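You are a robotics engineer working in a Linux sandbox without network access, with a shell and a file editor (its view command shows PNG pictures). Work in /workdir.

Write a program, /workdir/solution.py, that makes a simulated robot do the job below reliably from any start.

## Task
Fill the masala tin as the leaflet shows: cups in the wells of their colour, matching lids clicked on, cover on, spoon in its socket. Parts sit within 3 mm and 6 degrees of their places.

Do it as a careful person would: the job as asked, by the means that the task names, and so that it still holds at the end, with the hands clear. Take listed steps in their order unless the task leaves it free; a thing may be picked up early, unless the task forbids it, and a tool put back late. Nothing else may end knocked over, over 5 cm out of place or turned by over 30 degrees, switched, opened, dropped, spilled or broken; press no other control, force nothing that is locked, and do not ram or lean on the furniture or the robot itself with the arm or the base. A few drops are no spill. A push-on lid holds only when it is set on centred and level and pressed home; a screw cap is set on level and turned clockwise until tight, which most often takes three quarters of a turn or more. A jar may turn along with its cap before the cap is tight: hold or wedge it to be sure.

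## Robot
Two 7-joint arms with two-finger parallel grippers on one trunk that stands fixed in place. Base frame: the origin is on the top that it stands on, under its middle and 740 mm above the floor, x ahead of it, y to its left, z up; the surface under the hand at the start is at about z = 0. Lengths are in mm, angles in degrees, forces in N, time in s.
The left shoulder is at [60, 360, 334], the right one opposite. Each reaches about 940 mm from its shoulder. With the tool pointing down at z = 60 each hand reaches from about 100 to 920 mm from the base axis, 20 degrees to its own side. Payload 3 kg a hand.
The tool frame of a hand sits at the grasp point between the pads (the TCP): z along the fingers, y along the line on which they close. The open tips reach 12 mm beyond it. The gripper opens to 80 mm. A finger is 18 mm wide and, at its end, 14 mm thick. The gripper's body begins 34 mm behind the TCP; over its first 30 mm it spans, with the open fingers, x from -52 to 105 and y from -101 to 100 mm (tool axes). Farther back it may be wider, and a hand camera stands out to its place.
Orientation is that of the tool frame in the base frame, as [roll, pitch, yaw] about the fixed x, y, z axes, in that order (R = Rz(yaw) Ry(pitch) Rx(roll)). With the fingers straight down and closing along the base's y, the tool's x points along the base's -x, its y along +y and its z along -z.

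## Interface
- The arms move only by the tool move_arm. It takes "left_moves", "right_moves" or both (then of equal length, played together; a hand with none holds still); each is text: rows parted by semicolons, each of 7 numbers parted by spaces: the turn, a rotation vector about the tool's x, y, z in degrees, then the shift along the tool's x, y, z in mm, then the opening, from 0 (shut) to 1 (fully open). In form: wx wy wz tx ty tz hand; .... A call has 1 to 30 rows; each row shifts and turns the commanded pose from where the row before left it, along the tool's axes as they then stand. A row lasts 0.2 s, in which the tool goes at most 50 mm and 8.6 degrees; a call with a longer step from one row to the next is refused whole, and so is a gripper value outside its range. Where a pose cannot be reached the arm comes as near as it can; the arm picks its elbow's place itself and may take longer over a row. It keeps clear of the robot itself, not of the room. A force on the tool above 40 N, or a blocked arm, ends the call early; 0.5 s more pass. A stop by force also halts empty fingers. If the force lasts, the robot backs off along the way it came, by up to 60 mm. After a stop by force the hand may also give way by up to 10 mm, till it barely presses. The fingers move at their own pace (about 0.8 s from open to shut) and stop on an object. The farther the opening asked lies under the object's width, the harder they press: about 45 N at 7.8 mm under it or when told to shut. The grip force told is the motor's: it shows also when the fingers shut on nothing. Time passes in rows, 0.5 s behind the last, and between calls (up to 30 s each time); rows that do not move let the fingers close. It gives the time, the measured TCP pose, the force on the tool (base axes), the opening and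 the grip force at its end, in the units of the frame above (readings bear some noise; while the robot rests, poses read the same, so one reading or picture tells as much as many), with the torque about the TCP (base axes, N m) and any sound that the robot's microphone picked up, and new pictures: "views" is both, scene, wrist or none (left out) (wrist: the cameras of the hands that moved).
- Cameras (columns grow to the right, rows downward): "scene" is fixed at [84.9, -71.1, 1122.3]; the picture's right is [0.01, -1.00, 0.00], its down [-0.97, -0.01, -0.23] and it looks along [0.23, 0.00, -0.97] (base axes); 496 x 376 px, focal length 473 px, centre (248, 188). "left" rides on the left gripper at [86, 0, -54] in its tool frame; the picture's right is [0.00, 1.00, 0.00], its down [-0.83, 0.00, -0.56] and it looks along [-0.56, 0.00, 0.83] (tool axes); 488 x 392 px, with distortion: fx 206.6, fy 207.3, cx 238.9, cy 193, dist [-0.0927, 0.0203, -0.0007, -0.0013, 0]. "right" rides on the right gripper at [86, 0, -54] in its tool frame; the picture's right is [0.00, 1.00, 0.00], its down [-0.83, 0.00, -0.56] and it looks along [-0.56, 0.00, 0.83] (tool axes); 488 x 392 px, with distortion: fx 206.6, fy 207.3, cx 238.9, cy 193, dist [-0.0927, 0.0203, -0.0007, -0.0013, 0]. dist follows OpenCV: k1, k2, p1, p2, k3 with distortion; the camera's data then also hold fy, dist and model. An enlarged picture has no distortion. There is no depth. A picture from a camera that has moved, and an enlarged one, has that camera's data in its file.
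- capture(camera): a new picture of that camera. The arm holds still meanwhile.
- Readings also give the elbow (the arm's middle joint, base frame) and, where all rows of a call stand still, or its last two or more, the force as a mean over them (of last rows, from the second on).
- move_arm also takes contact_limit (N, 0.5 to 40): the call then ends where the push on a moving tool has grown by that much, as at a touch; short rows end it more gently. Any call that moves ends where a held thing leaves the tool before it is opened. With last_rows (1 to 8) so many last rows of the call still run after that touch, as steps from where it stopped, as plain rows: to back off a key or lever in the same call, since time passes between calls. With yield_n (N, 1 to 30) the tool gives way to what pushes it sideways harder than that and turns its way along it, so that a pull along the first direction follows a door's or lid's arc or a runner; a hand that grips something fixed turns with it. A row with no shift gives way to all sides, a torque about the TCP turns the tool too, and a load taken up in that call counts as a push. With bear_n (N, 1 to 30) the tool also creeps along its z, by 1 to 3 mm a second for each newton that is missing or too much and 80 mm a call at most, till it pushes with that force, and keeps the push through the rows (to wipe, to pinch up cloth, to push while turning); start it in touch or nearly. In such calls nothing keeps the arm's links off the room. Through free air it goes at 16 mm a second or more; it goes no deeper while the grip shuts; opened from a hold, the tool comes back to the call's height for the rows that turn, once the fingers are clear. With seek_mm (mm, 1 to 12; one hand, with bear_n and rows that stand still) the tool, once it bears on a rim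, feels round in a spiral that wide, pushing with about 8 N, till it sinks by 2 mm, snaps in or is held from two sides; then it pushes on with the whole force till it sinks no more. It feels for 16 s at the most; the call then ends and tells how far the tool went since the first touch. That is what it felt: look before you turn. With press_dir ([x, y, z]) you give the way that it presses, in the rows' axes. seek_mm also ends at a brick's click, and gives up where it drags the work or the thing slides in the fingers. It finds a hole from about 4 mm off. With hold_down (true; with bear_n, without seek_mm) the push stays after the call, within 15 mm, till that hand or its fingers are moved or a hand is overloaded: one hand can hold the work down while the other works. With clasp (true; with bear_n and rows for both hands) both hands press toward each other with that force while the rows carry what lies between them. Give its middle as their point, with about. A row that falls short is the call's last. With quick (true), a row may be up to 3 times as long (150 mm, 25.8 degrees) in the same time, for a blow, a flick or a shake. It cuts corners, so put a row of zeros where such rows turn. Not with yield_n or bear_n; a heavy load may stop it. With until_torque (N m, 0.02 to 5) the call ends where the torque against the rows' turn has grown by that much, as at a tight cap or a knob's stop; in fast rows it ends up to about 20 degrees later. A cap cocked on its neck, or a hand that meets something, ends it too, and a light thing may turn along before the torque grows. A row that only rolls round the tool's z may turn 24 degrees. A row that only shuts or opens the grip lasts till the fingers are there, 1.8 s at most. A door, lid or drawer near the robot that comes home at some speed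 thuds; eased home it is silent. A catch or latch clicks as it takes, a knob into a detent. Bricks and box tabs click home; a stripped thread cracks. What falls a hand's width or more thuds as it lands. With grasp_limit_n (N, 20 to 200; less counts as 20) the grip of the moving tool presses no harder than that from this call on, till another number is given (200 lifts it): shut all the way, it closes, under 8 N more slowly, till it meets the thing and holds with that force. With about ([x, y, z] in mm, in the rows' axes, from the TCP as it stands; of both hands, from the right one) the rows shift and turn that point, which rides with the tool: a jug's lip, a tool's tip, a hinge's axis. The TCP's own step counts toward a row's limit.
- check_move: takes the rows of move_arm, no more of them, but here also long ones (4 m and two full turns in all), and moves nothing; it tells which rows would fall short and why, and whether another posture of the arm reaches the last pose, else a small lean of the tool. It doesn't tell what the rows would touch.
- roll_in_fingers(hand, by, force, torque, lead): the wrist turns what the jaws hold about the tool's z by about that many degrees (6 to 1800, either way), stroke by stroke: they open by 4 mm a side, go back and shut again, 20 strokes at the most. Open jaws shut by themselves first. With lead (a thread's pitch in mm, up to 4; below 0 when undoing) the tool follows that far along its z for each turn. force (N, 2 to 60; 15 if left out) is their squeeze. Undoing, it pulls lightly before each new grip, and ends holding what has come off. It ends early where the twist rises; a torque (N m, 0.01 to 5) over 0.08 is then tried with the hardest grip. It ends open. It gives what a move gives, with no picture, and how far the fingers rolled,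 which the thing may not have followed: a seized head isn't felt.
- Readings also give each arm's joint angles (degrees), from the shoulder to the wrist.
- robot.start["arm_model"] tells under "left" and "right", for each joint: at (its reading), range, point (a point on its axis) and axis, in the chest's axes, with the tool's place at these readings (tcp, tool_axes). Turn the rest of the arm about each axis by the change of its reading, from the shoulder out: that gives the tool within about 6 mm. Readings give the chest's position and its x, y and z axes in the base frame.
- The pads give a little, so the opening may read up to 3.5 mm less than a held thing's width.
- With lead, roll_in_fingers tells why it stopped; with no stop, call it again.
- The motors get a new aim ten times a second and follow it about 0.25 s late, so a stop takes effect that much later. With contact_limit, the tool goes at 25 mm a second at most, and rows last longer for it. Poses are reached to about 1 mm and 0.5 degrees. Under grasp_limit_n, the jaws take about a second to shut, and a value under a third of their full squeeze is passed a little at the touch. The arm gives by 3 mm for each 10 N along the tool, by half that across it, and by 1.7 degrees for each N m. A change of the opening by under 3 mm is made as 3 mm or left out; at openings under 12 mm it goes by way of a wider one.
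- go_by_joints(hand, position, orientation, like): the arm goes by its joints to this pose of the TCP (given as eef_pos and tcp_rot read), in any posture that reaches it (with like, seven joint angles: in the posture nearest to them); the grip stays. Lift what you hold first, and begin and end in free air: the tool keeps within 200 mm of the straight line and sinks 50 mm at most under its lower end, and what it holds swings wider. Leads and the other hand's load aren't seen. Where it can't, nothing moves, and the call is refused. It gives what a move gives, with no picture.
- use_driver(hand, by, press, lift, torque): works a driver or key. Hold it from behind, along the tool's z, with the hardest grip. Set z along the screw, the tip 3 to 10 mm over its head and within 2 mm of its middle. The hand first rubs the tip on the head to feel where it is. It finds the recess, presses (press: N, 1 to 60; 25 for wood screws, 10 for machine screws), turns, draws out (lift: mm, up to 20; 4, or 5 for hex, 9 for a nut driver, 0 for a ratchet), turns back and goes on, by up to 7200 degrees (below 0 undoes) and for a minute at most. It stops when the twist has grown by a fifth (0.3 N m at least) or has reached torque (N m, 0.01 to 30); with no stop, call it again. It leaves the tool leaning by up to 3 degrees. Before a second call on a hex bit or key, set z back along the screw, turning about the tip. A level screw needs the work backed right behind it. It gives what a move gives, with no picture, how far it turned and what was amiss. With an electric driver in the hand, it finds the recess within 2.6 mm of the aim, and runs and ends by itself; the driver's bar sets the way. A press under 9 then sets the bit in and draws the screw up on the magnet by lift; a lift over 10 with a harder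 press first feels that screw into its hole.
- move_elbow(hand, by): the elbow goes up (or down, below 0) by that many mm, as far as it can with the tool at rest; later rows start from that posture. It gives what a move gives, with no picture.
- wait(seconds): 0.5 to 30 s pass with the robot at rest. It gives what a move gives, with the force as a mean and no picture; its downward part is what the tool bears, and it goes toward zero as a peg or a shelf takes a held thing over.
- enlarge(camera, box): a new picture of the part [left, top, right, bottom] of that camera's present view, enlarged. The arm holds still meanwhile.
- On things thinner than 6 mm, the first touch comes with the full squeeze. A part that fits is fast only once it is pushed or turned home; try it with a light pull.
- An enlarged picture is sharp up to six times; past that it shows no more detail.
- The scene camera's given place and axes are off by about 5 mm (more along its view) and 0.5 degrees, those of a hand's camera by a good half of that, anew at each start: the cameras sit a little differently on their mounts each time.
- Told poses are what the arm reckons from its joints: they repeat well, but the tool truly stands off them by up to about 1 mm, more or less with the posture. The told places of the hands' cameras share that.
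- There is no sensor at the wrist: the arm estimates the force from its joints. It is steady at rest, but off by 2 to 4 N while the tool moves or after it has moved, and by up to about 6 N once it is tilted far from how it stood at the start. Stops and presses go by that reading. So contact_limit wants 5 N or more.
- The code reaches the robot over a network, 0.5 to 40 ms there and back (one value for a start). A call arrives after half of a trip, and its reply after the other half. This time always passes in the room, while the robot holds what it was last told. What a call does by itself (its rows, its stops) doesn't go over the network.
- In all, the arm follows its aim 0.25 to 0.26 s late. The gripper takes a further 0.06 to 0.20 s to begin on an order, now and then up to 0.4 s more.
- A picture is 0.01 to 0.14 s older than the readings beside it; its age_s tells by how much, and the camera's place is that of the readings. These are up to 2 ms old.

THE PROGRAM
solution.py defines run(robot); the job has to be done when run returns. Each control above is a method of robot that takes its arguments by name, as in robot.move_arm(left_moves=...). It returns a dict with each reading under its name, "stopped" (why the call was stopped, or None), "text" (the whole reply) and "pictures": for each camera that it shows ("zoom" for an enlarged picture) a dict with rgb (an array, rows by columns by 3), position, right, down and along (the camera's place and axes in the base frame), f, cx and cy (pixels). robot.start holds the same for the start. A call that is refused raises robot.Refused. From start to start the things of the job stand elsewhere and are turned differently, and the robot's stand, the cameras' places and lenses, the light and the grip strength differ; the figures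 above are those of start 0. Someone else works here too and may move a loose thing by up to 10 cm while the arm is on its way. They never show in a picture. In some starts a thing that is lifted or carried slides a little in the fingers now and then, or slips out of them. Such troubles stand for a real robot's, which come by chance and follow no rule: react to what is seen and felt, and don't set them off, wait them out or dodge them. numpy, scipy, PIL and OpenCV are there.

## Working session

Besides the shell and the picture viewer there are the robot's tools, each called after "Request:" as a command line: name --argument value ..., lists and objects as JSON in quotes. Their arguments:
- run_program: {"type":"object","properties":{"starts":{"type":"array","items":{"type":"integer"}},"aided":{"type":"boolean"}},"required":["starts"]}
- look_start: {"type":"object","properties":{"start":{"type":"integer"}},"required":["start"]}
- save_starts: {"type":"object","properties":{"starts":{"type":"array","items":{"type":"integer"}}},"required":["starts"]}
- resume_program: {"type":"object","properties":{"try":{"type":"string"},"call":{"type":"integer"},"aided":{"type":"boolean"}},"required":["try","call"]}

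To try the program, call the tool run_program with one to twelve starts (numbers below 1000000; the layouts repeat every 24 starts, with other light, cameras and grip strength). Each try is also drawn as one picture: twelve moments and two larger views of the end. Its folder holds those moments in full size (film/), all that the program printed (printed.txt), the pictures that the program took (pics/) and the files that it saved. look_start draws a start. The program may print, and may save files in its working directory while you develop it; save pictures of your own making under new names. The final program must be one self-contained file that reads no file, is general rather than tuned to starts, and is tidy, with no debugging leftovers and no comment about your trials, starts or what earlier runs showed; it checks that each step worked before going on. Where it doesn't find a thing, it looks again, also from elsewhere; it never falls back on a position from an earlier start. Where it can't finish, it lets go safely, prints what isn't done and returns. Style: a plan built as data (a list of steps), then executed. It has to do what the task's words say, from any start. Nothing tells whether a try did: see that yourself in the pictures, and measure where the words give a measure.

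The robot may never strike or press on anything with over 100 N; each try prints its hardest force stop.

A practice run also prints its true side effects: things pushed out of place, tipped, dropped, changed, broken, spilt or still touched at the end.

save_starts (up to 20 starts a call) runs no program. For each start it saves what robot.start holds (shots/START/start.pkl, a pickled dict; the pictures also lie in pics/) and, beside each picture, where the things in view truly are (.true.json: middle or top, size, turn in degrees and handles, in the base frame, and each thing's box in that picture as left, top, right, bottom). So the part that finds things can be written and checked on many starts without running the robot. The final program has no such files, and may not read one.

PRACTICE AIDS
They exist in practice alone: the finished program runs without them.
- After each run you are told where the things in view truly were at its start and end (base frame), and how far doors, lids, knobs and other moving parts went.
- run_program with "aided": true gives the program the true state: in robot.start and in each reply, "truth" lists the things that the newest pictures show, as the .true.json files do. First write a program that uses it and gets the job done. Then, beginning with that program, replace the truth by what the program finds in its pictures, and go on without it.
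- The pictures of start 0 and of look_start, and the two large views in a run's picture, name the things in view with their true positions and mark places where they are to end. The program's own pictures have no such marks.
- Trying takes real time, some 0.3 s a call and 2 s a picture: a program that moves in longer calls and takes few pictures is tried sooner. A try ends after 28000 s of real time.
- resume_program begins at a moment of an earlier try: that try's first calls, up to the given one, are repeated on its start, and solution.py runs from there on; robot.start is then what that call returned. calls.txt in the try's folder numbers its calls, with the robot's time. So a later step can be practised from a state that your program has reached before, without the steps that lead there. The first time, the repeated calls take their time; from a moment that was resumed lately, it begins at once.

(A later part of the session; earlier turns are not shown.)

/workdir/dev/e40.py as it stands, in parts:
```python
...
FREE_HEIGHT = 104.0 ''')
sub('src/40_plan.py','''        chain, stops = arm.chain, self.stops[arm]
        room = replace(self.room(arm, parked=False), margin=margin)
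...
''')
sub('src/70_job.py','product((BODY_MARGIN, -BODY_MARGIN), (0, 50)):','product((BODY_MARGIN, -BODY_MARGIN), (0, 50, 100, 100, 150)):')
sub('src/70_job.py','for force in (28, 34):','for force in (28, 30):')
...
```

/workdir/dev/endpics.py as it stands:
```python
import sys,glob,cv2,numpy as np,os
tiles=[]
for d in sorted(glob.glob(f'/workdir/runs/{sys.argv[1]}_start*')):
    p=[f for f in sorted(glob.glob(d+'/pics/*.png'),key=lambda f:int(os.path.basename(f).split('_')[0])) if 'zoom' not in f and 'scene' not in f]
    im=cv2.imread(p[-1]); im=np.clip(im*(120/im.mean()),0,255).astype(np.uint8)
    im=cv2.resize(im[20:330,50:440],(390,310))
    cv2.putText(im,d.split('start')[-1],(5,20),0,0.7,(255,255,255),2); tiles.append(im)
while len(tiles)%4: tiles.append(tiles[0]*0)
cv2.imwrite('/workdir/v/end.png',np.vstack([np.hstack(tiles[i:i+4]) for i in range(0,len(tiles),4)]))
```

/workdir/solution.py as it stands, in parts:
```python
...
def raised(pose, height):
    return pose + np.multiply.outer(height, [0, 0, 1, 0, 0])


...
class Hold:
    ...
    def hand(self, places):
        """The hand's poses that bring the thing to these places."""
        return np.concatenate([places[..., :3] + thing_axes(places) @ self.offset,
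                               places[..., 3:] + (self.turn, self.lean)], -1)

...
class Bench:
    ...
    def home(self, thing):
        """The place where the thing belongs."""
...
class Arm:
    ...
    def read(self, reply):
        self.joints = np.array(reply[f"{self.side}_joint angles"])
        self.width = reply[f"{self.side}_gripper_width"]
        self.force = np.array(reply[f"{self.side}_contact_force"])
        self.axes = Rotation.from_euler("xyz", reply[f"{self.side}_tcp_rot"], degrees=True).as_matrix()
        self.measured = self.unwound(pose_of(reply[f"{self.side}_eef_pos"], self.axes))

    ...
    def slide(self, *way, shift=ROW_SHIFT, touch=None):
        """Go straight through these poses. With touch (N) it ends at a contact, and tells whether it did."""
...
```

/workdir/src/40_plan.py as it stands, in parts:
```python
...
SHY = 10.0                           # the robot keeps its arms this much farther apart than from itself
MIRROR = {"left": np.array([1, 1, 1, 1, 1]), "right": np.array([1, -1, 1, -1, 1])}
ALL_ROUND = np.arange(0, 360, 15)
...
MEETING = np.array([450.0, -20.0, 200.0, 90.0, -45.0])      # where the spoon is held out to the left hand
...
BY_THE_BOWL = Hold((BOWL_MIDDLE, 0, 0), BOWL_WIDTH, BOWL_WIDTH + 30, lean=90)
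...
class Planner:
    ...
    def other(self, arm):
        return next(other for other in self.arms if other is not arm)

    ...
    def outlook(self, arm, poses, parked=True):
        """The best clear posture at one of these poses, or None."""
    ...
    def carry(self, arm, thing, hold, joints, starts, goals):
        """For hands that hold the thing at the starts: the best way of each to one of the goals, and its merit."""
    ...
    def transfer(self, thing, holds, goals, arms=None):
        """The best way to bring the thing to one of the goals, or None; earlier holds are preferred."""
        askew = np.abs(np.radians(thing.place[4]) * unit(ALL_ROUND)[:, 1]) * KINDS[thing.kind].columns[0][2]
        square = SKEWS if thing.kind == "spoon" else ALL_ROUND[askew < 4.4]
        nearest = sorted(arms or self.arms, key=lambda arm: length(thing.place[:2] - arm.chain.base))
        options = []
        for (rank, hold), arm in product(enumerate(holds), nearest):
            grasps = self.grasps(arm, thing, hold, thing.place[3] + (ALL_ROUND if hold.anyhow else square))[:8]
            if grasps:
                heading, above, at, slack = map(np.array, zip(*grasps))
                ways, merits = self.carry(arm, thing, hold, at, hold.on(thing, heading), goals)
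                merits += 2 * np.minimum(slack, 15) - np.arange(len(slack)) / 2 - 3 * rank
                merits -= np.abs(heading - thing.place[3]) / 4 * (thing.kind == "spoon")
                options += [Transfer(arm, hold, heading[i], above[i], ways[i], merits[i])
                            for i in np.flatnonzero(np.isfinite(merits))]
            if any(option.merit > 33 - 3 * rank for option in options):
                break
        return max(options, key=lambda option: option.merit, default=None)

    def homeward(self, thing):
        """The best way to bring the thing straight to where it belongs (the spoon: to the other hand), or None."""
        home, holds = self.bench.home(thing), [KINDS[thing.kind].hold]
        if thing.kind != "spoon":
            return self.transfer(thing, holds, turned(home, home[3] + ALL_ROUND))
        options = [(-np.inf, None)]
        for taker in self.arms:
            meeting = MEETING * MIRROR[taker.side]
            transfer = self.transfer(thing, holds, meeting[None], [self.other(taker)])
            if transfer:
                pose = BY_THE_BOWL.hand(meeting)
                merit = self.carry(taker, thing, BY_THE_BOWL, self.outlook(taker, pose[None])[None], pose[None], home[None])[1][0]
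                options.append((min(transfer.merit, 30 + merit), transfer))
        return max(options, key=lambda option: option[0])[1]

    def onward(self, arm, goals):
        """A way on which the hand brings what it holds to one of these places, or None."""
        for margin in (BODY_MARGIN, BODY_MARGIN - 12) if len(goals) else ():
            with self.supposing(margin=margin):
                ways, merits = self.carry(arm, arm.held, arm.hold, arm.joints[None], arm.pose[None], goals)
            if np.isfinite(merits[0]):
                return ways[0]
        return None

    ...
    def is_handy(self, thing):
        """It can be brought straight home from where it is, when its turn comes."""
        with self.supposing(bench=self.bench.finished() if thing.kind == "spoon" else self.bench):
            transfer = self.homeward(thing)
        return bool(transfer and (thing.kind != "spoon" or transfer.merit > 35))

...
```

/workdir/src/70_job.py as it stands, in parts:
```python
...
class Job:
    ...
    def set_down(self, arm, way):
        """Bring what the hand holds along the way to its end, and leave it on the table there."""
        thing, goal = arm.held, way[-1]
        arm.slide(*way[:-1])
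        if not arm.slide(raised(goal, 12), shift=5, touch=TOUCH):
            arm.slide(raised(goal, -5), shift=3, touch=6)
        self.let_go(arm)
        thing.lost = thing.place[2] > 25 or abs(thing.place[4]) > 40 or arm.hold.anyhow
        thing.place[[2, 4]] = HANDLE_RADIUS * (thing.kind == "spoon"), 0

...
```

```bash
cd /workdir && grep -n 'passed its limit' runs/0[2-4][0-9]_start*/log.txt | grep -v "{'" | sed 's/the force on the tool passed its limit//; s/(the readings.*//' | cut -c1-200; grep -n -B3 -A3 "bear_n': 28.*limit at [56][0-9]" runs/0[2-4][0-9]_start*/log.txt | sed 's/the force on the tool//; s/(the readings.*//; s/changed by.*//' | cut -c1-230
```

```text
runs/020_start24/log.txt:538:      r move 579.70 [277.0,-102.9,62.6,105.7,-0.1] F [-0.4,1.4,-0.7] w 13.30  ['stops so far: 1, the hardest at 65 N', 'stopped in row 1 (right hand):  at 65 N 
runs/020_start25/log.txt:369:      r move 451.90 [270.3,18.9,62.5,224.9,0.2] F [0.6,0.3,2.0] w 13.30  ['stops so far: 1, the hardest at 74 N', 'stopped in row 1 (right hand):  at 74 N 
runs/020_start25/log.txt:398:      l move 482.40 [340.6,16.8,62.7,344.9,0.1] F [-1.3,0.2,0.6] w 13.30  ['stops so far: 2, the hardest at 74 N', 'stopped in row 1 (left hand):  at 61 N 
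runs/020_start25/log.txt:460:      l move 558.40 [305.8,77.6,62.8,224.9,-0.1] F [-1.3,0.9,-0.1] w 13.30  ['stops so far: 3, the hardest at 78 N', 'stopped in row 1 (left hand):  at 78 N 
runs/020_start30/log.txt:366:      r move 441.50 [401.1,-123.6,62.7,107.3,0.1] F [-0.2,-0.1,1.3] w 13.30  ['stops so far: 1, the hardest at 41 N', 'stopped in row 1 (right hand):  at 41 N 
runs/020_start30/log.txt:521:      l move 605.30 [326.3,-4.8,62.7,243.2,0.0] F [-0.6,2.2,0.7] w 13.30  ['stops so far: 2, the hardest at 62 N', 'stopped in row 1 (left hand):  at 62 N 
runs/020_start31/log.txt:507:      r move 590.00 [257.8,-20.9,62.9,438.4,-0.2] F [-0.2,0.0,1.8] w 13.30  ['stops so far: 2, the hardest at 70 N', 'stopped in row 1 (right hand):  at 70 N 
runs/025_start27/log.txt:194:      l move 217.30 [200.1,-24.3,48.4,224.9,0.0] F [0.0,0.0,1.0] w 46.90  ['stopped in row 3 (left hand):  at 40 N 
runs/025_start27/log.txt:195:## PRINT 217.30 chilli cup into its well: the left arm was held up: stopped in row 3 (left hand):  at 40 N 
runs/025_start27/log.txt:197:      l move 220.40 [290.1,-56.2,48.3,224.9,0.1] F [0.1,1.2,1.9] w 46.90  ['stopped in row 3 (left hand):  at 50 N 
runs/025_start27/log.txt:198:## PRINT 220.40 chilli cup into its well: the left arm was held up: stopped in row 3 (left hand):  at 50 N 
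runs/025_start27/log.txt:200:      l move 223.40 [200.1,-25.4,48.0,224.9,0.0] F [0.1,2.0,3.6] w 46.90  ['stopped in row 3 (left hand):  at 40 N 
runs/025_start27/log.txt:201:## PRINT 223.40 chilli cup into its well: the left arm was held up: stopped in row 3 (left hand):  at 40 N 
runs/025_start27/log.txt:207:      l move 229.20 [200.1,-25.4,48.2,224.8,0.0] F [-0.9,-0.3,2.0] w 46.90  ['stopped in row 3 (left hand):  at 40 N 
runs/025_start27/log.txt:208:## PRINT 229.20 chilli cup into its well: the left arm was held up: stopped in row 3 (left hand):  at 40 N 
runs/025_start27/log.txt:210:      l move 231.80 [200.7,-26.2,48.2,224.9,0.0] F [-0.3,0.7,0.0] w 46.60  ['stopped in row 3 (left hand):  at 40 N 
runs/025_start27/log.txt:211:## PRINT 231.80 chilli cup into its well: the left arm was held up: stopped in row 3 (left hand):  at 40 N 
runs/025_start35/log.txt:287:      l move 311.90 [441.5,448.5,32.3,330.1,-0.0] F [-2.2,0.0,-0.7] w 49.20  ['stopped in row 1 (left hand):  at 40 N 
runs/029_start38/log.txt:312:      l move 350.70 [414.2,473.5,32.6,330.1,0.3] F [0.7,0.3,0.4] w 49.20  ['stopped in row 1 (left hand):  at 40 N 
runs/031_start46/log.txt:240:      l move 281.10 [339.0,-300.2,156.7,268.8,-1.1] F [-0.2,0.4,3.6] w 21.60  ['stopped in row 1 (left hand):  at 42 N 
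runs/031_start46/log.txt:241:## PRINT 281.10 spoon into its socket: the left arm was held up: stopped in row 1 (left hand):  at 42 N 
runs/031_start47/log.txt:117:      r go_b 160.70 [445.7,-255.9,101.2,421.5,2.9] F [0.8,0.2,-1.4] w 42.60  ['stopped (right hand):  at 61 N 
runs/031_start47/log.txt:118:## PRINT 160.70 spoon into its socket: the right arm was held up: stopped (right hand):  at 61 N 
runs/034_start40/log.txt:636:      r move 1063.50 [203.4,15.1,24.5,2835.2,14.7] F [-0.1,-0.2,0.0] w 22.40  ['stopped in row 1 (right hand):  at 40 N 
runs/036_start123/log.txt:68:      l go_b 112.00 [609.4,219.5,106.1,293.2,-0.1] F [0.2,0.5,-0.9] w 59.40  ['stopped (left hand):  at 53 N 
runs/036_start123/log.txt:69:## PRINT 112.00 masala cup into its well: the left arm was held up: stopped (left hand):  at 53 N 
runs/030_start41/log.txt-568-      l move 609.20 [296.6,95.9,98.7,707.1,0.4] F [1.0,0.0,0.7] w 13.80  
runs/030_start41/log.txt-569-      l move 611.00 [296.4,95.8,72.1,707.1,0.4] F [1.1,0.8,1.4] w 13.80 {'contact_limit': 8.0} 
runs/030_start41/log.txt-570-      l move 612.50 [297.0,96.3,64.9,707.1,0.3] F [-0.5,1.6,5.9] w 13.80 {'contact_limit': 8.0} ["stopped in row 5 (left hand):  
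runs/030_start41/log.txt:571:      l move 613.60 [296.8,96.1,63.0,707.1,0.4] F [1.0,0.2,-0.3] w 13.40 {'bear_n': 28} ['heard: snap', 'stopped in row 3 (left hand):  passed its limit at 56 N 
runs/030_start41/log.txt-572-#  lower True dz 0.67 dxy [-0.8,0.0] snap True
runs/030_start41/log.txt-573-      l move 615.00 [296.9,96.1,62.9,707.1,0.4] F [1.3,0.7,0.1] w 22.60  
runs/030_start41/log.txt-574-      l move 616.10 [297.1,95.6,104.0,707.1,0.3] F [0.4,0.8,-0.8] w 22.60  
--
runs/039_start197/log.txt-674-      l move 770.90 [275.9,110.0,75.8,330.2,-0.1] F [-0.3,-0.1,-0.7] w 13.40 {'contact_limit': 8.0} 
runs/039_start197/log.txt-675-      l move 771.60 [275.3,111.5,74.2,330.8,-0.1] F [0.7,0.9,-2.0] w 13.40  
runs/039_start197/log.txt-676-      l move 773.30 [274.7,111.5,65.6,330.7,-0.1] F [0.2,-1.3,1.8] w 13.40 {'contact_limit': 8.0} ["stopped in row 6 (left hand):  
runs/039_start197/log.txt:677:      l move 774.40 [275.1,111.1,62.2,330.8,0.1] F [0.5,-1.0,0.6] w 13.40 {'bear_n': 28} ['heard: snap', 'stopped in row 3 (left hand):  passed its limit at 62 N 
runs/039_start197/log.txt-678-#  lower True dz -1.05 dxy [-0.2,-0.0] snap True
runs/039_start197/log.txt-679-      l move 776.00 [275.1,111.1,62.2,330.7,-0.0] F [0.4,-0.3,0.3] w 22.50  
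runs/039_start197/log.txt-680-      l move 777.10 [275.4,111.1,103.5,330.7,0.0] F [-0.2,-0.6,-0.6] w 22.50  
```

```bash
cd /workdir && python3 - <<'E'
p='src/40_plan.py'; s=open(p).read()
old=s[s.index("        options = [(-np.inf, None)]\n"):s.index("    def onward(")]
new='''        options = []
        for taker in self.arms:
            meeting = MEETING * MIRROR[taker.side]
            transfer = self.transfer(thing, holds, meeting[None], [self.other(taker)])
            if transfer:
                pose = BY_THE_BOWL.hand(meeting)
                merit = self.carry(taker, thing, BY_THE_BOWL, self.outlook(taker, pose[None])[None], pose[None], home[None])[1][0]
                if np.isfinite(merit):
                    options.append(replace(transfer, merit=min(transfer.merit, ROOMY + merit)))
        return max(options, key=lambda option: option.merit, default=None)

'''
s=s.replace(old,new)
s=s.replace('transfer.merit > 35))','transfer.merit > ROOMY))')
s=s.replace('MIRROR = {"left"','ROOMY = 35.0                         # the merit of a way that leaves room for error\nMIRROR = {"left"')
open(p,'w').write(s)
p='src/70_job.py'; s=open(p).read()
s=s.replace("arm.slide(raised(goal, -5), shift=3, touch=6)","arm.slide(raised(goal, -5), shift=2, touch=6)")
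open(p,'w').write(s)
E
dev/mk.sh; python3 dev/unused.py; grep -nE 'debug|pickle|open\(|log\(|truth|practice' solution.py; wc -l solution.py; sed -n 1,12p src/40_plan.py; cp solution.py dev/solution_042.py
```

```text
unused ['run']
attrs stored only []
long [(777, 134), (1139, 134), (1584, 133), (1822, 133)]
1006:        self.tone = np.log(cv2.GaussianBlur(picture["rgb"].astype(np.float32), (0, 0), 0.7) + 18)
2070 solution.py
# ------------------------------------------------------------------- planning

HOVER, LAST_LOOK = 76.0, 30.0        # a hand looks at a thing from this far before taking it
PARK = np.array([340.0, 500.0, 600.0, 25.0, 0.0])
SHY = 10.0                           # the robot keeps its arms this much farther apart than from itself
ROOMY = 35.0                         # the merit of a way that leaves room for error
MIRROR = {"left": np.array([1, 1, 1, 1, 1]), "right": np.array([1, -1, 1, -1, 1])}
ALL_ROUND = np.arange(0, 360, 15)
LEANS = (0, 15, -15, 30, -30, 45, 55)
SKEWS = np.array([0, 20, -20, 40, -40])      # taken this far askew, the spoon turns into line as the fingers shut
MEETING = np.array([450.0, -20.0, 200.0, 90.0, -45.0])      # where the spoon is held out to the left hand
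RETREAT = np.array([450.0, -180.0, 300.0, 30.0, 0.0])       # where the right hand goes then, to untwist
```

Request:
run_program --starts '[204,205,206,207,208,209,210,211,212,213,214,215]'

```text
start 204: the program ran to its end; ended at 761 s after 538 calls; force stops 1, the hardest at 50 N; side effects: none; picture: runs/042_start204/film.png
truly, at the start (base frame, mm): masala tin base middle [352.0, 41.0, 18.0], turned -90.0 degrees; masala cup middle [242.0, 456.0, 21.0], turned -26.0 degrees; turmeric cup middle [489.0, 250.0, 21.0], turned -69.0 degrees; chilli cup middle [390.0, 512.0, 21.0], turned -123.0 degrees; fennel cup middle [522.0, 165.0, 21.0], turned -159.0 degrees; mustard cup middle [524.0, 454.0, 21.0], turned -17.0 degrees; cumin cup middle [242.0, 336.0, 21.0], turned -134.0 degrees; coriander cup middle [490.0, 357.0, 21.0], turned 69.0 degrees; masala tin cover middle [496.0, -304.0, 43.0], turned 15.0 degrees; spice spoon middle [535.0, 40.0, 6.0], turned 177.0 degrees; masala lid middle [247.0, -198.0, 12.0], turned 57.0 degrees; turmeric lid middle [251.0, 220.0, 12.0], turned 24.0 degrees; chilli lid middle [148.0, -67.0, 12.0], turned -33.0 degrees; fennel lid middle [142.0, -251.0, 12.0], turned -84.0 degrees; mustard lid middle [356.0, 313.0, 12.0], turned -121.0 degrees; cumin lid middle [163.0, -164.0, 12.0], turned 113.0 degrees
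truly, at the end (base frame, mm): masala tin base middle [352.0, 41.0, 18.0], turned -90.0 degrees; masala cup middle [352.0, 54.0, 25.0], turned 19.0 degrees; turmeric cup middle [421.0, 57.0, 25.0], turned 6.0 degrees; chilli cup middle [387.0, -5.0, 25.0], turned -148.0 degrees; fennel cup middle [318.0, -5.0, 25.0], turned 171.0 degrees; mustard cup middle [283.0, 56.0, 25.0], turned 13.0 degrees; cumin cup middle [318.0, 114.0, 25.0], turned -119.0 degrees; coriander cup middle [386.0, 114.0, 25.0], turned -9.0 degrees; masala tin cover middle [353.0, 55.0, 59.0], turned 15.0 degrees; spice spoon middle [353.0, -76.0, 57.0], turned -91.0 degrees; masala lid middle [352.0, 54.0, 52.0], turned 56.0 degrees; turmeric lid middle [421.0, 57.0, 52.0], turned 24.0 degrees; chilli lid middle [387.0, -5.0, 52.0], turned -26.0 degrees; fennel lid middle [318.0, -5.0, 52.0], turned 6.0 degrees; mustard lid middle [283.0, 56.0, 52.0], turned -121.0 degrees; cumin lid middle [318.0, 114.0, 52.0], turned 113.0 degrees
coriander cup into its well: not where it was: coriander cup
The masala tin is filled and closed.

start 205: the program ran to its end; ended at 748 s after 527 calls; force stops 2, the hardest at 72 N; side effects: none; picture: runs/042_start205/film.png
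truly, at the start (base frame, mm): masala tin base middle [339.0, -109.0, 18.0], turned -90.0 degrees; masala cup middle [274.0, 203.0, 21.0], turned -110.0 degrees; turmeric cup middle [167.0, 177.0, 21.0], turned -65.0 degrees; chilli cup middle [555.0, 274.0, 21.0], turned -143.0 degrees; fennel cup middle [427.0, 68.0, 21.0], turned -117.0 degrees; mustard cup middle [522.0, 68.0, 21.0], turned -144.0 degrees; cumin cup middle [558.0, 189.0, 21.0], turned 137.0 degrees; coriander cup middle [343.0, 98.0, 21.0], turned -12.0 degrees; masala tin cover middle [330.0, -436.0, 43.0], turned -93.0 degrees; spice spoon middle [494.0, -60.0, 6.0], turned -174.0 degrees; masala lid middle [125.0, -30.0, 12.0], turned -1.0 degrees; turmeric lid middle [417.0, 206.0, 12.0], turned 131.0 degrees; chilli lid middle [96.0, 70.0, 12.0], turned -24.0 degrees; fennel lid middle [157.0, -499.0, 12.0], turned 40.0 degrees; mustard lid middle [270.0, 375.0, 12.0], turned 99.0 degrees; cumin lid middle [120.0, -159.0, 12.0], turned -83.0 degrees
truly, at the end (base frame, mm): masala tin base middle [339.0, -109.0, 18.0], turned -90.0 degrees; masala cup middle [338.0, -95.0, 25.0], turned -110.0 degrees; turmeric cup middle [408.0, -94.0, 25.0], turned -7.0 degrees; chilli cup middle [373.0, -154.0, 25.0], turned -128.0 degrees; fennel cup middle [305.0, -156.0, 25.0], turned -96.0 degrees; mustard cup middle [270.0, -96.0, 25.0], turned -95.0 degrees; cumin cup middle [305.0, -36.0, 25.0], turned 151.0 degrees; coriander cup middle [374.0, -35.0, 25.0], turned -26.0 degrees; masala tin cover middle [341.0, -96.0, 59.0], turned -75.0 degrees; spice spoon middle [339.0, -227.0, 57.0], turned -90.0 degrees; masala lid middle [338.0, -95.0, 52.0], turned 0.0 degrees; turmeric lid middle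 [408.0, -94.0, 52.0], turned 133.0 degrees; chilli lid middle [373.0, -154.0, 52.0], turned -24.0 degrees; fennel lid middle [305.0, -156.0, 52.0], turned 85.0 degrees; mustard lid middle [270.0, -96.0, 52.0], turned 114.0 degrees; cumin lid middle [305.0, -36.0, 52.0], turned -84.0 degrees
fennel cup into its well: the fennel cup slipped
turmeric cup into its well: the turmeric cup slipped
The masala tin is filled and closed.

start 206: the program ran to its end; ended at 814 s after 588 calls; force stops 0; side effects: none; picture: runs/042_start206/film.png
truly, at the start (base frame, mm): masala tin base middle [350.0, 195.0, 18.0], turned -90.0 degrees; masala cup middle [358.0, 402.0, 21.0], turned 70.0 degrees; turmeric cup middle [575.0, 435.0, 21.0], turned -106.0 degrees; chilli cup middle [494.0, 451.0, 21.0], turned 54.0 degrees; fennel cup middle [260.0, 407.0, 21.0], turned 66.0 degrees; mustard cup middle [414.0, 474.0, 21.0], turned 178.0 degrees; coriander cup middle [521.0, 342.0, 21.0], turned -117.0 degrees; masala tin cover middle [416.0, -112.0, 43.0], turned 117.0 degrees; spice spoon middle [521.0, 176.0, 6.0], turned -162.0 degrees; masala lid middle [176.0, 74.0, 12.0], turned 160.0 degrees; chilli lid middle [243.0, 651.0, 12.0], turned -138.0 degrees; fennel lid middle [120.0, -200.0, 12.0], turned 134.0 degrees; mustard lid middle [380.0, 581.0, 12.0], turned 86.0 degrees; cumin lid middle [151.0, -90.0, 12.0], turned -100.0 degrees; coriander lid middle [211.0, 525.0, 12.0], turned 110.0 degrees; leaflet middle [698.0, 165.0, 133.0], turned -86.0 degrees
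truly, at the end (base frame, mm): masala tin base middle [350.0, 196.0, 18.0], turned -90.0 degrees; masala cup middle [351.0, 211.0, 25.0], turned 55.0 degrees; turmeric cup middle [419.0, 211.0, 25.0], turned -62.0 degrees; chilli cup middle [384.0, 150.0, 25.0], turned 39.0 degrees; fennel cup middle [317.0, 150.0, 25.0], turned 172.0 degrees; mustard cup middle [282.0, 210.0, 25.0], turned 27.0 degrees; cumin cup middle [315.0, 270.0, 25.0], turned 103.0 degrees; coriander cup middle [386.0, 269.0, 25.0], turned -179.0 degrees; masala tin cover middle [352.0, 210.0, 59.0], turned 117.0 degrees; spice spoon middle [351.0, 78.0, 57.0], turned -89.0 degrees; masala lid middle [351.0, 211.0, 52.0], turned 160.0 degrees; turmeric lid middle [419.0, 211.0, 52.0], turned -115.0 degrees; chilli lid middle [384.0, 150.0, 52.0], turned -137.0 degrees; fennel lid middle [317.0, 150.0, 52.0], turned 134.0 degrees; mustard lid middle [282.0, 210.0, 52.0], turned 117.0 degrees; cumin lid middle [315.0, 270.0, 52.0], turned -85.0 degrees
The masala tin is filled and closed.

start 207: the program ran to its end; ended at 688 s after 513 calls; force stops 1, the hardest at 40 N; side effects: none; picture: runs/042_start207/film.png
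truly, at the start (base frame, mm): masala tin base middle [344.0, -176.0, 18.0], turned -90.0 degrees; masala cup middle [413.0, 27.0, 21.0], turned 35.0 degrees; turmeric cup middle [519.0, -43.0, 21.0], turned -86.0 degrees; chilli cup middle [140.0, -64.0, 21.0], turned 69.0 degrees; fennel cup middle [473.0, 202.0, 21.0], turned -171.0 degrees; mustard cup middle [263.0, 40.0, 21.0], turned -162.0 degrees; cumin cup middle [206.0, 121.0, 21.0], turned 131.0 degrees; coriander cup middle [544.0, 31.0, 21.0], turned -98.0 degrees; masala tin cover middle [452.0, -533.0, 43.0], turned -104.0 degrees; spice spoon middle [515.0, -315.0, 6.0], turned -164.0 degrees; masala lid middle [220.0, -450.0, 12.0], turned 110.0 degrees; turmeric lid middle [291.0, 246.0, 12.0], turned 170.0 degrees; chilli lid middle [124.0, 208.0, 12.0], turned 60.0 degrees; fennel lid middle [167.0, -540.0, 12.0], turned 10.0 degrees; mustard lid middle [416.0, 288.0, 12.0], turned -178.0 degrees; cumin lid middle [179.0, -229.0, 12.0], turned 112.0 degrees
truly, at the end (base frame, mm): masala tin base middle [344.0, -176.0, 18.0], turned -90.0 degrees; masala cup middle [345.0, -161.0, 25.0], turned 36.0 degrees; turmeric cup middle [414.0, -162.0, 25.0], turned -145.0 degrees; chilli cup middle [380.0, -222.0, 25.0], turned 115.0 degrees; fennel cup middle [310.0, -222.0, 25.0], turned 145.0 degrees; mustard cup middle [275.0, -161.0, 25.0], turned 123.0 degrees; cumin cup middle [310.0, -102.0, 25.0], turned 145.0 degrees; coriander cup middle [378.0, -101.0, 25.0], turned -128.0 degrees; masala tin cover middle [345.0, -163.0, 59.0], turned -103.0 degrees; spice spoon middle [345.0, -293.0, 57.0], turned -90.0 degrees; masala lid middle [345.0, -161.0, 52.0], turned 50.0 degrees; turmeric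 lid middle [414.0, -162.0, 52.0], turned 170.0 degrees; chilli lid middle [380.0, -222.0, 52.0], turned 60.0 degrees; fennel lid middle [310.0, -222.0, 52.0], turned 11.0 degrees; mustard lid middle [275.0, -161.0, 52.0], turned -178.0 degrees; cumin lid middle [310.0, -102.0, 52.0], turned 127.0 degrees
The masala tin is filled and closed.

start 208: the program ran to its end; ended at 721 s after 521 calls; force stops 0; side effects: none; picture: runs/042_start208/film.png
truly, at the start (base frame, mm): masala tin base middle [359.0, -147.0, 18.0], turned -90.0 degrees; masala cup middle [487.0, 113.0, 21.0], turned -20.0 degrees; turmeric cup middle [208.0, 60.0, 21.0], turned 151.0 degrees; chilli cup middle [614.0, 217.0, 21.0], turned -72.0 degrees; fennel cup middle [469.0, 225.0, 21.0], turned -171.0 degrees; mustard cup middle [551.0, 9.0, 21.0], turned 88.0 degrees; cumin cup middle [387.0, 64.0, 21.0], turned 152.0 degrees; coriander cup middle [376.0, 164.0, 21.0], turned 82.0 degrees; masala tin cover middle [525.0, -482.0, 43.0], turned 63.0 degrees; spice spoon middle [535.0, -151.0, 6.0], turned -155.0 degrees; masala lid middle [226.0, -374.0, 12.0], turned -92.0 degrees; turmeric lid middle [234.0, 364.0, 12.0], turned -81.0 degrees; chilli lid middle [59.0, 151.0, 12.0], turned -30.0 degrees; fennel lid middle [118.0, -244.0, 12.0], turned -68.0 degrees; mustard lid middle [254.0, 191.0, 12.0], turned 22.0 degrees; cumin lid middle [149.0, -74.0, 12.0], turned 179.0 degrees
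truly, at the end (base frame, mm): masala tin base middle [359.0, -147.0, 18.0], turned -90.0 degrees; masala cup middle [359.0, -132.0, 25.0], turned -15.0 degrees; turmeric cup middle [428.0, -133.0, 25.0], turned -134.0 degrees; chilli cup middle [393.0, -191.0, 25.0], turned -55.0 degrees; fennel cup middle [325.0, -193.0, 25.0], turned 145.0 degrees; mustard cup middle [291.0, -134.0, 25.0], turned 162.0 degrees; cumin cup middle [324.0, -74.0, 25.0], turned -163.0 degrees; coriander cup middle [393.0, -74.0, 25.0], turned 51.0 degrees; masala tin cover middle [359.0, -132.0, 59.0], turned 63.0 degrees; spice spoon middle [360.0, -264.0, 57.0], turned -89.0 degrees; masala lid middle [359.0, -132.0, 52.0], turned -110.0 degrees; turmeric lid middle [428.0, -133.0, 52.0], turned -80.0 degrees; chilli lid middle [393.0, -191.0, 52.0], turned -44.0 degrees; fennel lid middle [325.0, -193.0, 52.0], turned -53.0 degrees; mustard lid middle [291.0, -134.0, 52.0], turned 22.0 degrees; cumin lid middle [324.0, -74.0, 52.0], turned 180.0 degrees
The masala tin is filled and closed.

start 209: the program ran to its end; ended at 673 s after 507 calls; force stops 1, the hardest at 56 N; side effects: none; picture: runs/042_start209/film.png
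truly, at the start (base frame, mm): masala tin base middle [366.0, 84.0, 18.0], turned -87.0 degrees; masala cup middle [403.0, 377.0, 21.0], turned -37.0 degrees; turmeric cup middle [226.0, 277.0, 21.0], turned 104.0 degrees; chilli cup middle [223.0, 506.0, 21.0], turned -166.0 degrees; fennel cup middle [431.0, 283.0, 21.0], turned 14.0 degrees; mustard cup middle [558.0, 229.0, 21.0], turned -131.0 degrees; cumin cup middle [544.0, 308.0, 21.0], turned 172.0 degrees; coriander cup middle [308.0, 388.0, 21.0], turned -63.0 degrees; masala tin cover middle [442.0, -250.0, 43.0], turned 7.0 degrees; spice spoon middle [539.0, 112.0, 6.0], turned -134.0 degrees; masala lid middle [184.0, -19.0, 12.0], turned -171.0 degrees; turmeric lid middle [528.0, 426.0, 12.0], turned -130.0 degrees; chilli lid middle [433.0, 453.0, 12.0], turned -92.0 degrees; fennel lid middle [248.0, -99.0, 12.0], turned -109.0 degrees; mustard lid middle [443.0, 548.0, 12.0], turned -74.0 degrees; cumin lid middle [161.0, -251.0, 12.0], turned 80.0 degrees
truly, at the end (base frame, mm): masala tin base middle [366.0, 84.0, 18.0], turned -88.0 degrees; masala cup middle [366.0, 100.0, 25.0], turned -34.0 degrees; turmeric cup middle [435.0, 102.0, 25.0], turned -178.0 degrees; chilli cup middle [402.0, 40.0, 25.0], turned 166.0 degrees; fennel cup middle [334.0, 37.0, 25.0], turned -29.0 degrees; mustard cup middle [298.0, 96.0, 25.0], turned -83.0 degrees; cumin cup middle [329.0, 157.0, 25.0], turned 175.0 degrees; coriander cup middle [397.0, 159.0, 25.0], turned 44.0 degrees; masala tin cover middle [366.0, 99.0, 59.0], turned 10.0 degrees; spice spoon middle [371.0, -33.0, 57.0], turned -88.0 degrees; masala lid middle [366.0, 100.0, 52.0], turned -168.0 degrees; turmeric lid middle [435.0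, 102.0, 52.0], turned -128.0 degrees; chilli lid middle [402.0, 40.0, 52.0], turned -90.0 degrees; fennel lid middle [334.0, 37.0, 52.0], turned -107.0 degrees; mustard lid middle [298.0, 96.0, 52.0], turned -72.0 degrees; cumin lid middle [329.0, 157.0, 52.0], turned 52.0 degrees
The masala tin is filled and closed.

start 210: the program ran to its end; ended at 776 s after 540 calls; force stops 0; side effects: none; picture: runs/042_start210/film.png
truly, at the start (base frame, mm): masala tin base middle [359.0, -141.0, 18.0], turned -90.0 degrees; masala cup middle [368.0, 160.0, 21.0], turned 103.0 degrees; turmeric cup middle [511.0, 97.0, 21.0], turned 42.0 degrees; chilli cup middle [276.0, 255.0, 21.0], turned -108.0 degrees; fennel cup middle [298.0, 73.0, 21.0], turned 72.0 degrees; mustard cup middle [173.0, 206.0, 21.0], turned -60.0 degrees; cumin cup middle [365.0, 351.0, 21.0], turned -75.0 degrees; coriander cup middle [603.0, 220.0, 21.0], turned -136.0 degrees; masala tin cover middle [493.0, -439.0, 43.0], turned -89.0 degrees; spice spoon middle [533.0, -102.0, 6.0], turned 167.0 degrees; turmeric lid middle [286.0, 177.0, 12.0], turned -169.0 degrees; chilli lid middle [195.0, 111.0, 12.0], turned -35.0 degrees; fennel lid middle [80.0, -109.0, 12.0], turned 28.0 degrees; mustard lid middle [472.0, 238.0, 12.0], turned -85.0 degrees; cumin lid middle [179.0, -251.0, 12.0], turned 1.0 degrees; coriander lid middle [165.0, -34.0, 12.0], turned 137.0 degrees
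truly, at the end (base frame, mm): masala tin base middle [359.0, -141.0, 18.0], turned -90.0 degrees; masala cup middle [360.0, -125.0, 25.0], turned 103.0 degrees; turmeric cup middle [429.0, -127.0, 25.0], turned 131.0 degrees; chilli cup middle [393.0, -185.0, 25.0], turned -108.0 degrees; fennel cup middle [325.0, -186.0, 25.0], turned 58.0 degrees; mustard cup middle [290.0, -125.0, 25.0], turned 25.0 degrees; cumin cup middle [326.0, -65.0, 25.0], turned -29.0 degrees; coriander cup middle [395.0, -66.0, 25.0], turned 179.0 degrees; masala tin cover middle [360.0, -126.0, 59.0], turned -88.0 degrees; spice spoon middle [357.0, -258.0, 57.0], turned -91.0 degrees; masala lid middle [360.0, -125.0, 52.0], turned 97.0 degrees; turmeric lid middle [429.0, -127.0, 52.0], turned -170.0 degrees; chilli lid middle [393.0, -185.0, 52.0], turned -35.0 degrees; fennel lid middle [325.0, -186.0, 52.0], turned 27.0 degrees; mustard lid middle [290.0, -125.0, 52.0], turned -86.0 degrees; cumin lid middle [326.0, -65.0, 52.0], turned 15.0 degrees
cumin cup into its well: not where it was: cumin cup
mustard cup into its well: the mustard cup slipped
The masala tin is filled and closed.

start 211: the program ran to its end; ended at 794 s after 566 calls; force stops 0; side effects: none; picture: runs/042_start211/film.png
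truly, at the start (base frame, mm): masala tin base middle [341.0, 18.0, 18.0], turned -92.0 degrees; masala cup middle [425.0, 302.0, 21.0], turned -148.0 degrees; turmeric cup middle [119.0, 26.0, 21.0], turned 34.0 degrees; chilli cup middle [308.0, 375.0, 21.0], turned -70.0 degrees; fennel cup middle [346.0, 505.0, 21.0], turned -116.0 degrees; mustard cup middle [649.0, 308.0, 21.0], turned 6.0 degrees; cumin cup middle [343.0, 245.0, 21.0], turned -117.0 degrees; coriander cup middle [549.0, 326.0, 21.0], turned -173.0 degrees; masala tin cover middle [462.0, -287.0, 43.0], turned -171.0 degrees; spice spoon middle [518.0, 43.0, 6.0], turned -139.0 degrees; masala lid middle [288.0, -177.0, 12.0], turned 89.0 degrees; turmeric lid middle [521.0, 248.0, 12.0], turned -165.0 degrees; chilli lid middle [155.0, 196.0, 12.0], turned -43.0 degrees; fennel lid middle [165.0, -225.0, 12.0], turned -180.0 degrees; mustard lid middle [433.0, 408.0, 12.0], turned -148.0 degrees; cumin lid middle [242.0, -356.0, 12.0], turned 40.0 degrees
truly, at the end (base frame, mm): masala tin base middle [341.0, 18.0, 18.0], turned -92.0 degrees; masala cup middle [343.0, 32.0, 25.0], turned -154.0 degrees; turmeric cup middle [412.0, 30.0, 25.0], turned -13.0 degrees; chilli cup middle [374.0, -28.0, 25.0], turned -42.0 degrees; fennel cup middle [306.0, -26.0, 25.0], turned 167.0 degrees; mustard cup middle [274.0, 36.0, 25.0], turned 96.0 degrees; cumin cup middle [310.0, 95.0, 25.0], turned -90.0 degrees; coriander cup middle [378.0, 90.0, 25.0], turned 125.0 degrees; masala tin cover middle [342.0, 33.0, 59.0], turned -173.0 degrees; spice spoon middle [337.0, -98.0, 57.0], turned -91.0 degrees; masala lid middle [343.0, 32.0, 52.0], turned 87.0 degrees; turmeric lid middle [412.0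, 30.0, 52.0], turned -167.0 degrees; chilli lid middle [374.0, -28.0, 52.0], turned -75.0 degrees; fennel lid middle [306.0, -26.0, 52.0], turned -168.0 degrees; mustard lid middle [274.0, 36.0, 52.0], turned -150.0 degrees; cumin lid middle [310.0, 95.0, 52.0], turned 37.0 degrees
masala cup into its well: the masala cup isn't where it was
The masala tin is filled and closed.

start 212: the program ran to its end; ended at 979 s after 633 calls; force stops 0; side effects: none; picture: runs/042_start212/film.png
truly, at the start (base frame, mm): masala tin base middle [370.0, -96.0, 18.0], turned -92.0 degrees; masala cup middle [535.0, 82.0, 21.0], turned -176.0 degrees; turmeric cup middle [43.0, 234.0, 21.0], turned 156.0 degrees; chilli cup middle [374.0, 338.0, 21.0], turned 109.0 degrees; fennel cup middle [201.0, 213.0, 21.0], turned -69.0 degrees; mustard cup middle [421.0, 182.0, 21.0], turned -46.0 degrees; cumin cup middle [533.0, 354.0, 21.0], turned 18.0 degrees; coriander cup middle [425.0, 92.0, 21.0], turned 116.0 degrees; masala tin cover middle [444.0, -492.0, 43.0], turned -119.0 degrees; spice spoon middle [549.0, -43.0, 6.0], turned 169.0 degrees; masala lid middle [433.0, -280.0, 12.0], turned -97.0 degrees; turmeric lid middle [292.0, 208.0, 12.0], turned -126.0 degrees; chilli lid middle [167.0, -27.0, 12.0], turned -107.0 degrees; fennel lid middle [206.0, -298.0, 12.0], turned -77.0 degrees; mustard lid middle [183.0, 114.0, 12.0], turned 113.0 degrees; cumin lid middle [135.0, -162.0, 12.0], turned 93.0 degrees
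truly, at the end (base frame, mm): masala tin base middle [369.0, -96.0, 18.0], turned -92.0 degrees; masala cup middle [369.0, -82.0, 25.0], turned -177.0 degrees; turmeric cup middle [438.0, -83.0, 25.0], turned 82.0 degrees; chilli cup middle [402.0, -142.0, 25.0], turned 137.0 degrees; fennel cup middle [333.0, -139.0, 25.0], turned -149.0 degrees; mustard cup middle [301.0, -78.0, 25.0], turned 28.0 degrees; cumin cup middle [337.0, -20.0, 25.0], turned 16.0 degrees; coriander cup middle [405.0, -22.0, 25.0], turned 84.0 degrees; masala tin cover middle [371.0, -82.0, 59.0], turned -126.0 degrees; spice spoon middle [366.0, -212.0, 57.0], turned -92.0 degrees; masala lid middle [369.0, -82.0, 52.0], turned -96.0 degrees; turmeric lid middle [438.0, -83.0, 52.0], turned -127.0 degrees; chilli lid middle [402.0, -142.0, 52.0], turned -109.0 degrees; fennel lid middle [333.0, -139.0, 52.0], turned -64.0 degrees; mustard lid middle [301.0, -78.0, 52.0], turned 114.0 degrees; cumin lid middle [337.0, -20.0, 52.0], turned 91.0 degrees
lay the spoon ready: no room to take the spoon that way
fennel cup into its well: the fennel cup slipped
fennel cup into its well: the fennel cup slipped
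turmeric cup into its well: the turmeric cup slipped
mustard lid onto its cup: the mustard lid isn't where it was
The masala tin is filled and closed.

start 213: the program ran to its end; ended at 708 s after 522 calls; force stops 0; side effects: none; picture: runs/042_start213/film.png
truly, at the start (base frame, mm): masala tin base middle [337.0, -54.0, 18.0], turned -95.0 degrees; masala cup middle [460.0, 402.0, 21.0], turned 113.0 degrees; turmeric cup middle [263.0, 198.0, 21.0], turned 15.0 degrees; chilli cup middle [510.0, 199.0, 21.0], turned 81.0 degrees; fennel cup middle [377.0, 267.0, 21.0], turned -139.0 degrees; mustard cup middle [49.0, 150.0, 21.0], turned -50.0 degrees; cumin cup middle [488.0, -250.0, 21.0], turned 34.0 degrees; coriander cup middle [508.0, 114.0, 21.0], turned 167.0 degrees; masala tin cover middle [474.0, -429.0, 43.0], turned -81.0 degrees; spice spoon middle [555.0, -10.0, 6.0], turned -155.0 degrees; masala lid middle [295.0, -257.0, 12.0], turned -2.0 degrees; turmeric lid middle [248.0, 385.0, 12.0], turned -98.0 degrees; chilli lid middle [143.0, 238.0, 12.0], turned -35.0 degrees; fennel lid middle [140.0, -246.0, 12.0], turned 124.0 degrees; mustard lid middle [296.0, 306.0, 12.0], turned -71.0 degrees; cumin lid middle [146.0, -79.0, 12.0], turned 26.0 degrees
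truly, at the end (base frame, mm): masala tin base middle [337.0, -54.0, 18.0], turned -95.0 degrees; masala cup middle [339.0, -40.0, 25.0], turned 108.0 degrees; turmeric cup middle [407.0, -46.0, 25.0], turned 86.0 degrees; chilli cup middle [368.0, -102.0, 25.0], turned 90.0 degrees; fennel cup middle [298.0, -95.0, 25.0], turned -173.0 degrees; mustard cup middle [269.0, -33.0, 25.0], turned 6.0 degrees; cumin cup middle [309.0, 22.0, 25.0], turned 28.0 degrees; coriander cup middle [377.0, 17.0, 25.0], turned 131.0 degrees; masala tin cover middle [339.0, -39.0, 59.0], turned -86.0 degrees; spice spoon middle [327.0, -170.0, 57.0], turned -94.0 degrees; masala lid middle [339.0, -40.0, 52.0], turned -7.0 degrees; turmeric lid middle [407.0, -46.0, 52.0], turned -118.0 degrees; chilli lid middle [368.0, -102.0, 52.0], turned -37.0 degrees; fennel lid middle [298.0, -95.0, 52.0], turned 104.0 degrees; mustard lid middle [269.0, -33.0, 52.0], turned -76.0 degrees; cumin lid middle [309.0, 22.0, 52.0], turned 20.0 degrees
The masala tin is filled and closed.

start 214: the program ran to its end; ended at 767 s after 528 calls; force stops 0; side effects: none; picture: runs/042_start214/film.png
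truly, at the start (base frame, mm): masala tin base middle [343.0, -175.0, 18.0], turned -91.0 degrees; masala cup middle [307.0, 288.0, 21.0], turned -64.0 degrees; turmeric cup middle [571.0, 173.0, 21.0], turned 155.0 degrees; chilli cup middle [121.0, 27.0, 21.0], turned 119.0 degrees; fennel cup middle [456.0, 64.0, 21.0], turned -30.0 degrees; mustard cup middle [88.0, 222.0, 21.0], turned 178.0 degrees; cumin cup middle [503.0, -42.0, 21.0], turned -8.0 degrees; coriander cup middle [359.0, 47.0, 21.0], turned 53.0 degrees; masala tin cover middle [428.0, -493.0, 43.0], turned -15.0 degrees; spice spoon middle [550.0, -167.0, 6.0], turned -138.0 degrees; masala lid middle [224.0, -435.0, 12.0], turned 152.0 degrees; turmeric lid middle [169.0, -161.0, 12.0], turned 70.0 degrees; chilli lid middle [348.0, 166.0, 12.0], turned -19.0 degrees; fennel lid middle [173.0, -277.0, 12.0], turned 155.0 degrees; mustard lid middle [418.0, 268.0, 12.0], turned 130.0 degrees; cumin lid middle [150.0, -642.0, 12.0], turned 123.0 degrees
truly, at the end (base frame, mm): masala tin base middle [343.0, -175.0, 18.0], turned -91.0 degrees; masala cup middle [344.0, -162.0, 25.0], turned 84.0 degrees; turmeric cup middle [412.0, -162.0, 25.0], turned -129.0 degrees; chilli cup middle [376.0, -221.0, 25.0], turned -168.0 degrees; fennel cup middle [308.0, -220.0, 25.0], turned -62.0 degrees; mustard cup middle [275.0, -160.0, 25.0], turned -100.0 degrees; cumin cup middle [311.0, -100.0, 25.0], turned 50.0 degrees; coriander cup middle [379.0, -102.0, 25.0], turned 36.0 degrees; masala tin cover middle [343.0, -161.0, 59.0], turned -16.0 degrees; spice spoon middle [340.0, -292.0, 57.0], turned -92.0 degrees; masala lid middle [344.0, -162.0, 52.0], turned 165.0 degrees; turmeric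 lid middle [412.0, -162.0, 52.0], turned 69.0 degrees; chilli lid middle [376.0, -221.0, 52.0], turned -20.0 degrees; fennel lid middle [308.0, -220.0, 52.0], turned 109.0 degrees; mustard lid middle [275.0, -160.0, 52.0], turned 131.0 degrees; cumin lid middle [311.0, -100.0, 52.0], turned 106.0 degrees
mustard cup into its well: the mustard cup isn't where it was
masala lid onto its cup: no clear way for the right arm
The masala tin is filled and closed.

start 215: the program ran to its end; ended at 691 s after 515 calls; force stops 0; side effects: none; picture: runs/042_start215/film.png
truly, at the start (base frame, mm): masala tin base middle [370.0, -226.0, 18.0], turned -89.0 degrees; masala cup middle [553.0, -80.0, 21.0], turned 22.0 degrees; turmeric cup middle [566.0, 62.0, 21.0], turned -79.0 degrees; chilli cup middle [129.0, 193.0, 21.0], turned 116.0 degrees; fennel cup middle [330.0, -33.0, 21.0], turned -78.0 degrees; mustard cup middle [435.0, -10.0, 21.0], turned 84.0 degrees; cumin cup middle [445.0, 286.0, 21.0], turned -84.0 degrees; coriander cup middle [445.0, 81.0, 21.0], turned 81.0 degrees; masala tin cover middle [479.0, -579.0, 43.0], turned -174.0 degrees; spice spoon middle [532.0, -292.0, 6.0], turned -143.0 degrees; masala lid middle [179.0, -324.0, 12.0], turned -55.0 degrees; turmeric lid middle [279.0, 111.0, 12.0], turned -102.0 degrees; chilli lid middle [180.0, 0.0, 12.0], turned -58.0 degrees; fennel lid middle [273.0, -525.0, 12.0], turned 134.0 degrees; mustard lid middle [449.0, 164.0, 12.0], turned -99.0 degrees; cumin lid middle [270.0, -431.0, 12.0], turned -72.0 degrees
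truly, at the end (base frame, mm): masala tin base middle [370.0, -226.0, 18.0], turned -89.0 degrees; masala cup middle [369.0, -210.0, 25.0], turned 23.0 degrees; turmeric cup middle [438.0, -209.0, 25.0], turned -168.0 degrees; chilli cup middle [404.0, -270.0, 25.0], turned 161.0 degrees; fennel cup middle [336.0, -272.0, 25.0], turned -78.0 degrees; mustard cup middle [300.0, -212.0, 25.0], turned -5.0 degrees; cumin cup middle [334.0, -152.0, 25.0], turned -67.0 degrees; coriander cup middle [402.0, -152.0, 25.0], turned 52.0 degrees; masala tin cover middle [371.0, -211.0, 59.0], turned -173.0 degrees; spice spoon middle [372.0, -343.0, 57.0], turned -89.0 degrees; masala lid middle [369.0, -210.0, 52.0], turned -55.0 degrees; turmeric lid middle [438.0, -209.0, 52.0], turned -101.0 degrees; chilli lid middle [404.0, -270.0, 52.0], turned -57.0 degrees; fennel lid middle [336.0, -272.0, 52.0], turned 135.0 degrees; mustard lid middle [300.0, -212.0, 52.0], turned -98.0 degrees; cumin lid middle [334.0, -152.0, 52.0], turned -71.0 degrees
The masala tin is filled and closed.
```

```bash
cd /workdir && python3 dev/endpics.py 042; ls runs/042_start205; head -3 runs/042_start205/calls.txt | cut -c1-300; grep -rlE 'limit at|N \(' runs/042_start205 --include=*.txt --include=*.json | head; grep -niE 'stop|force' runs/042_start205/calls.txt | cut -c1-250 | head -20
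```

```text
calls.txt
film
film.png
pics
printed.txt
solution.py
1 1.4 s move_arm
2 2.9 s move_arm
3 4.6 s go_by_joints
```

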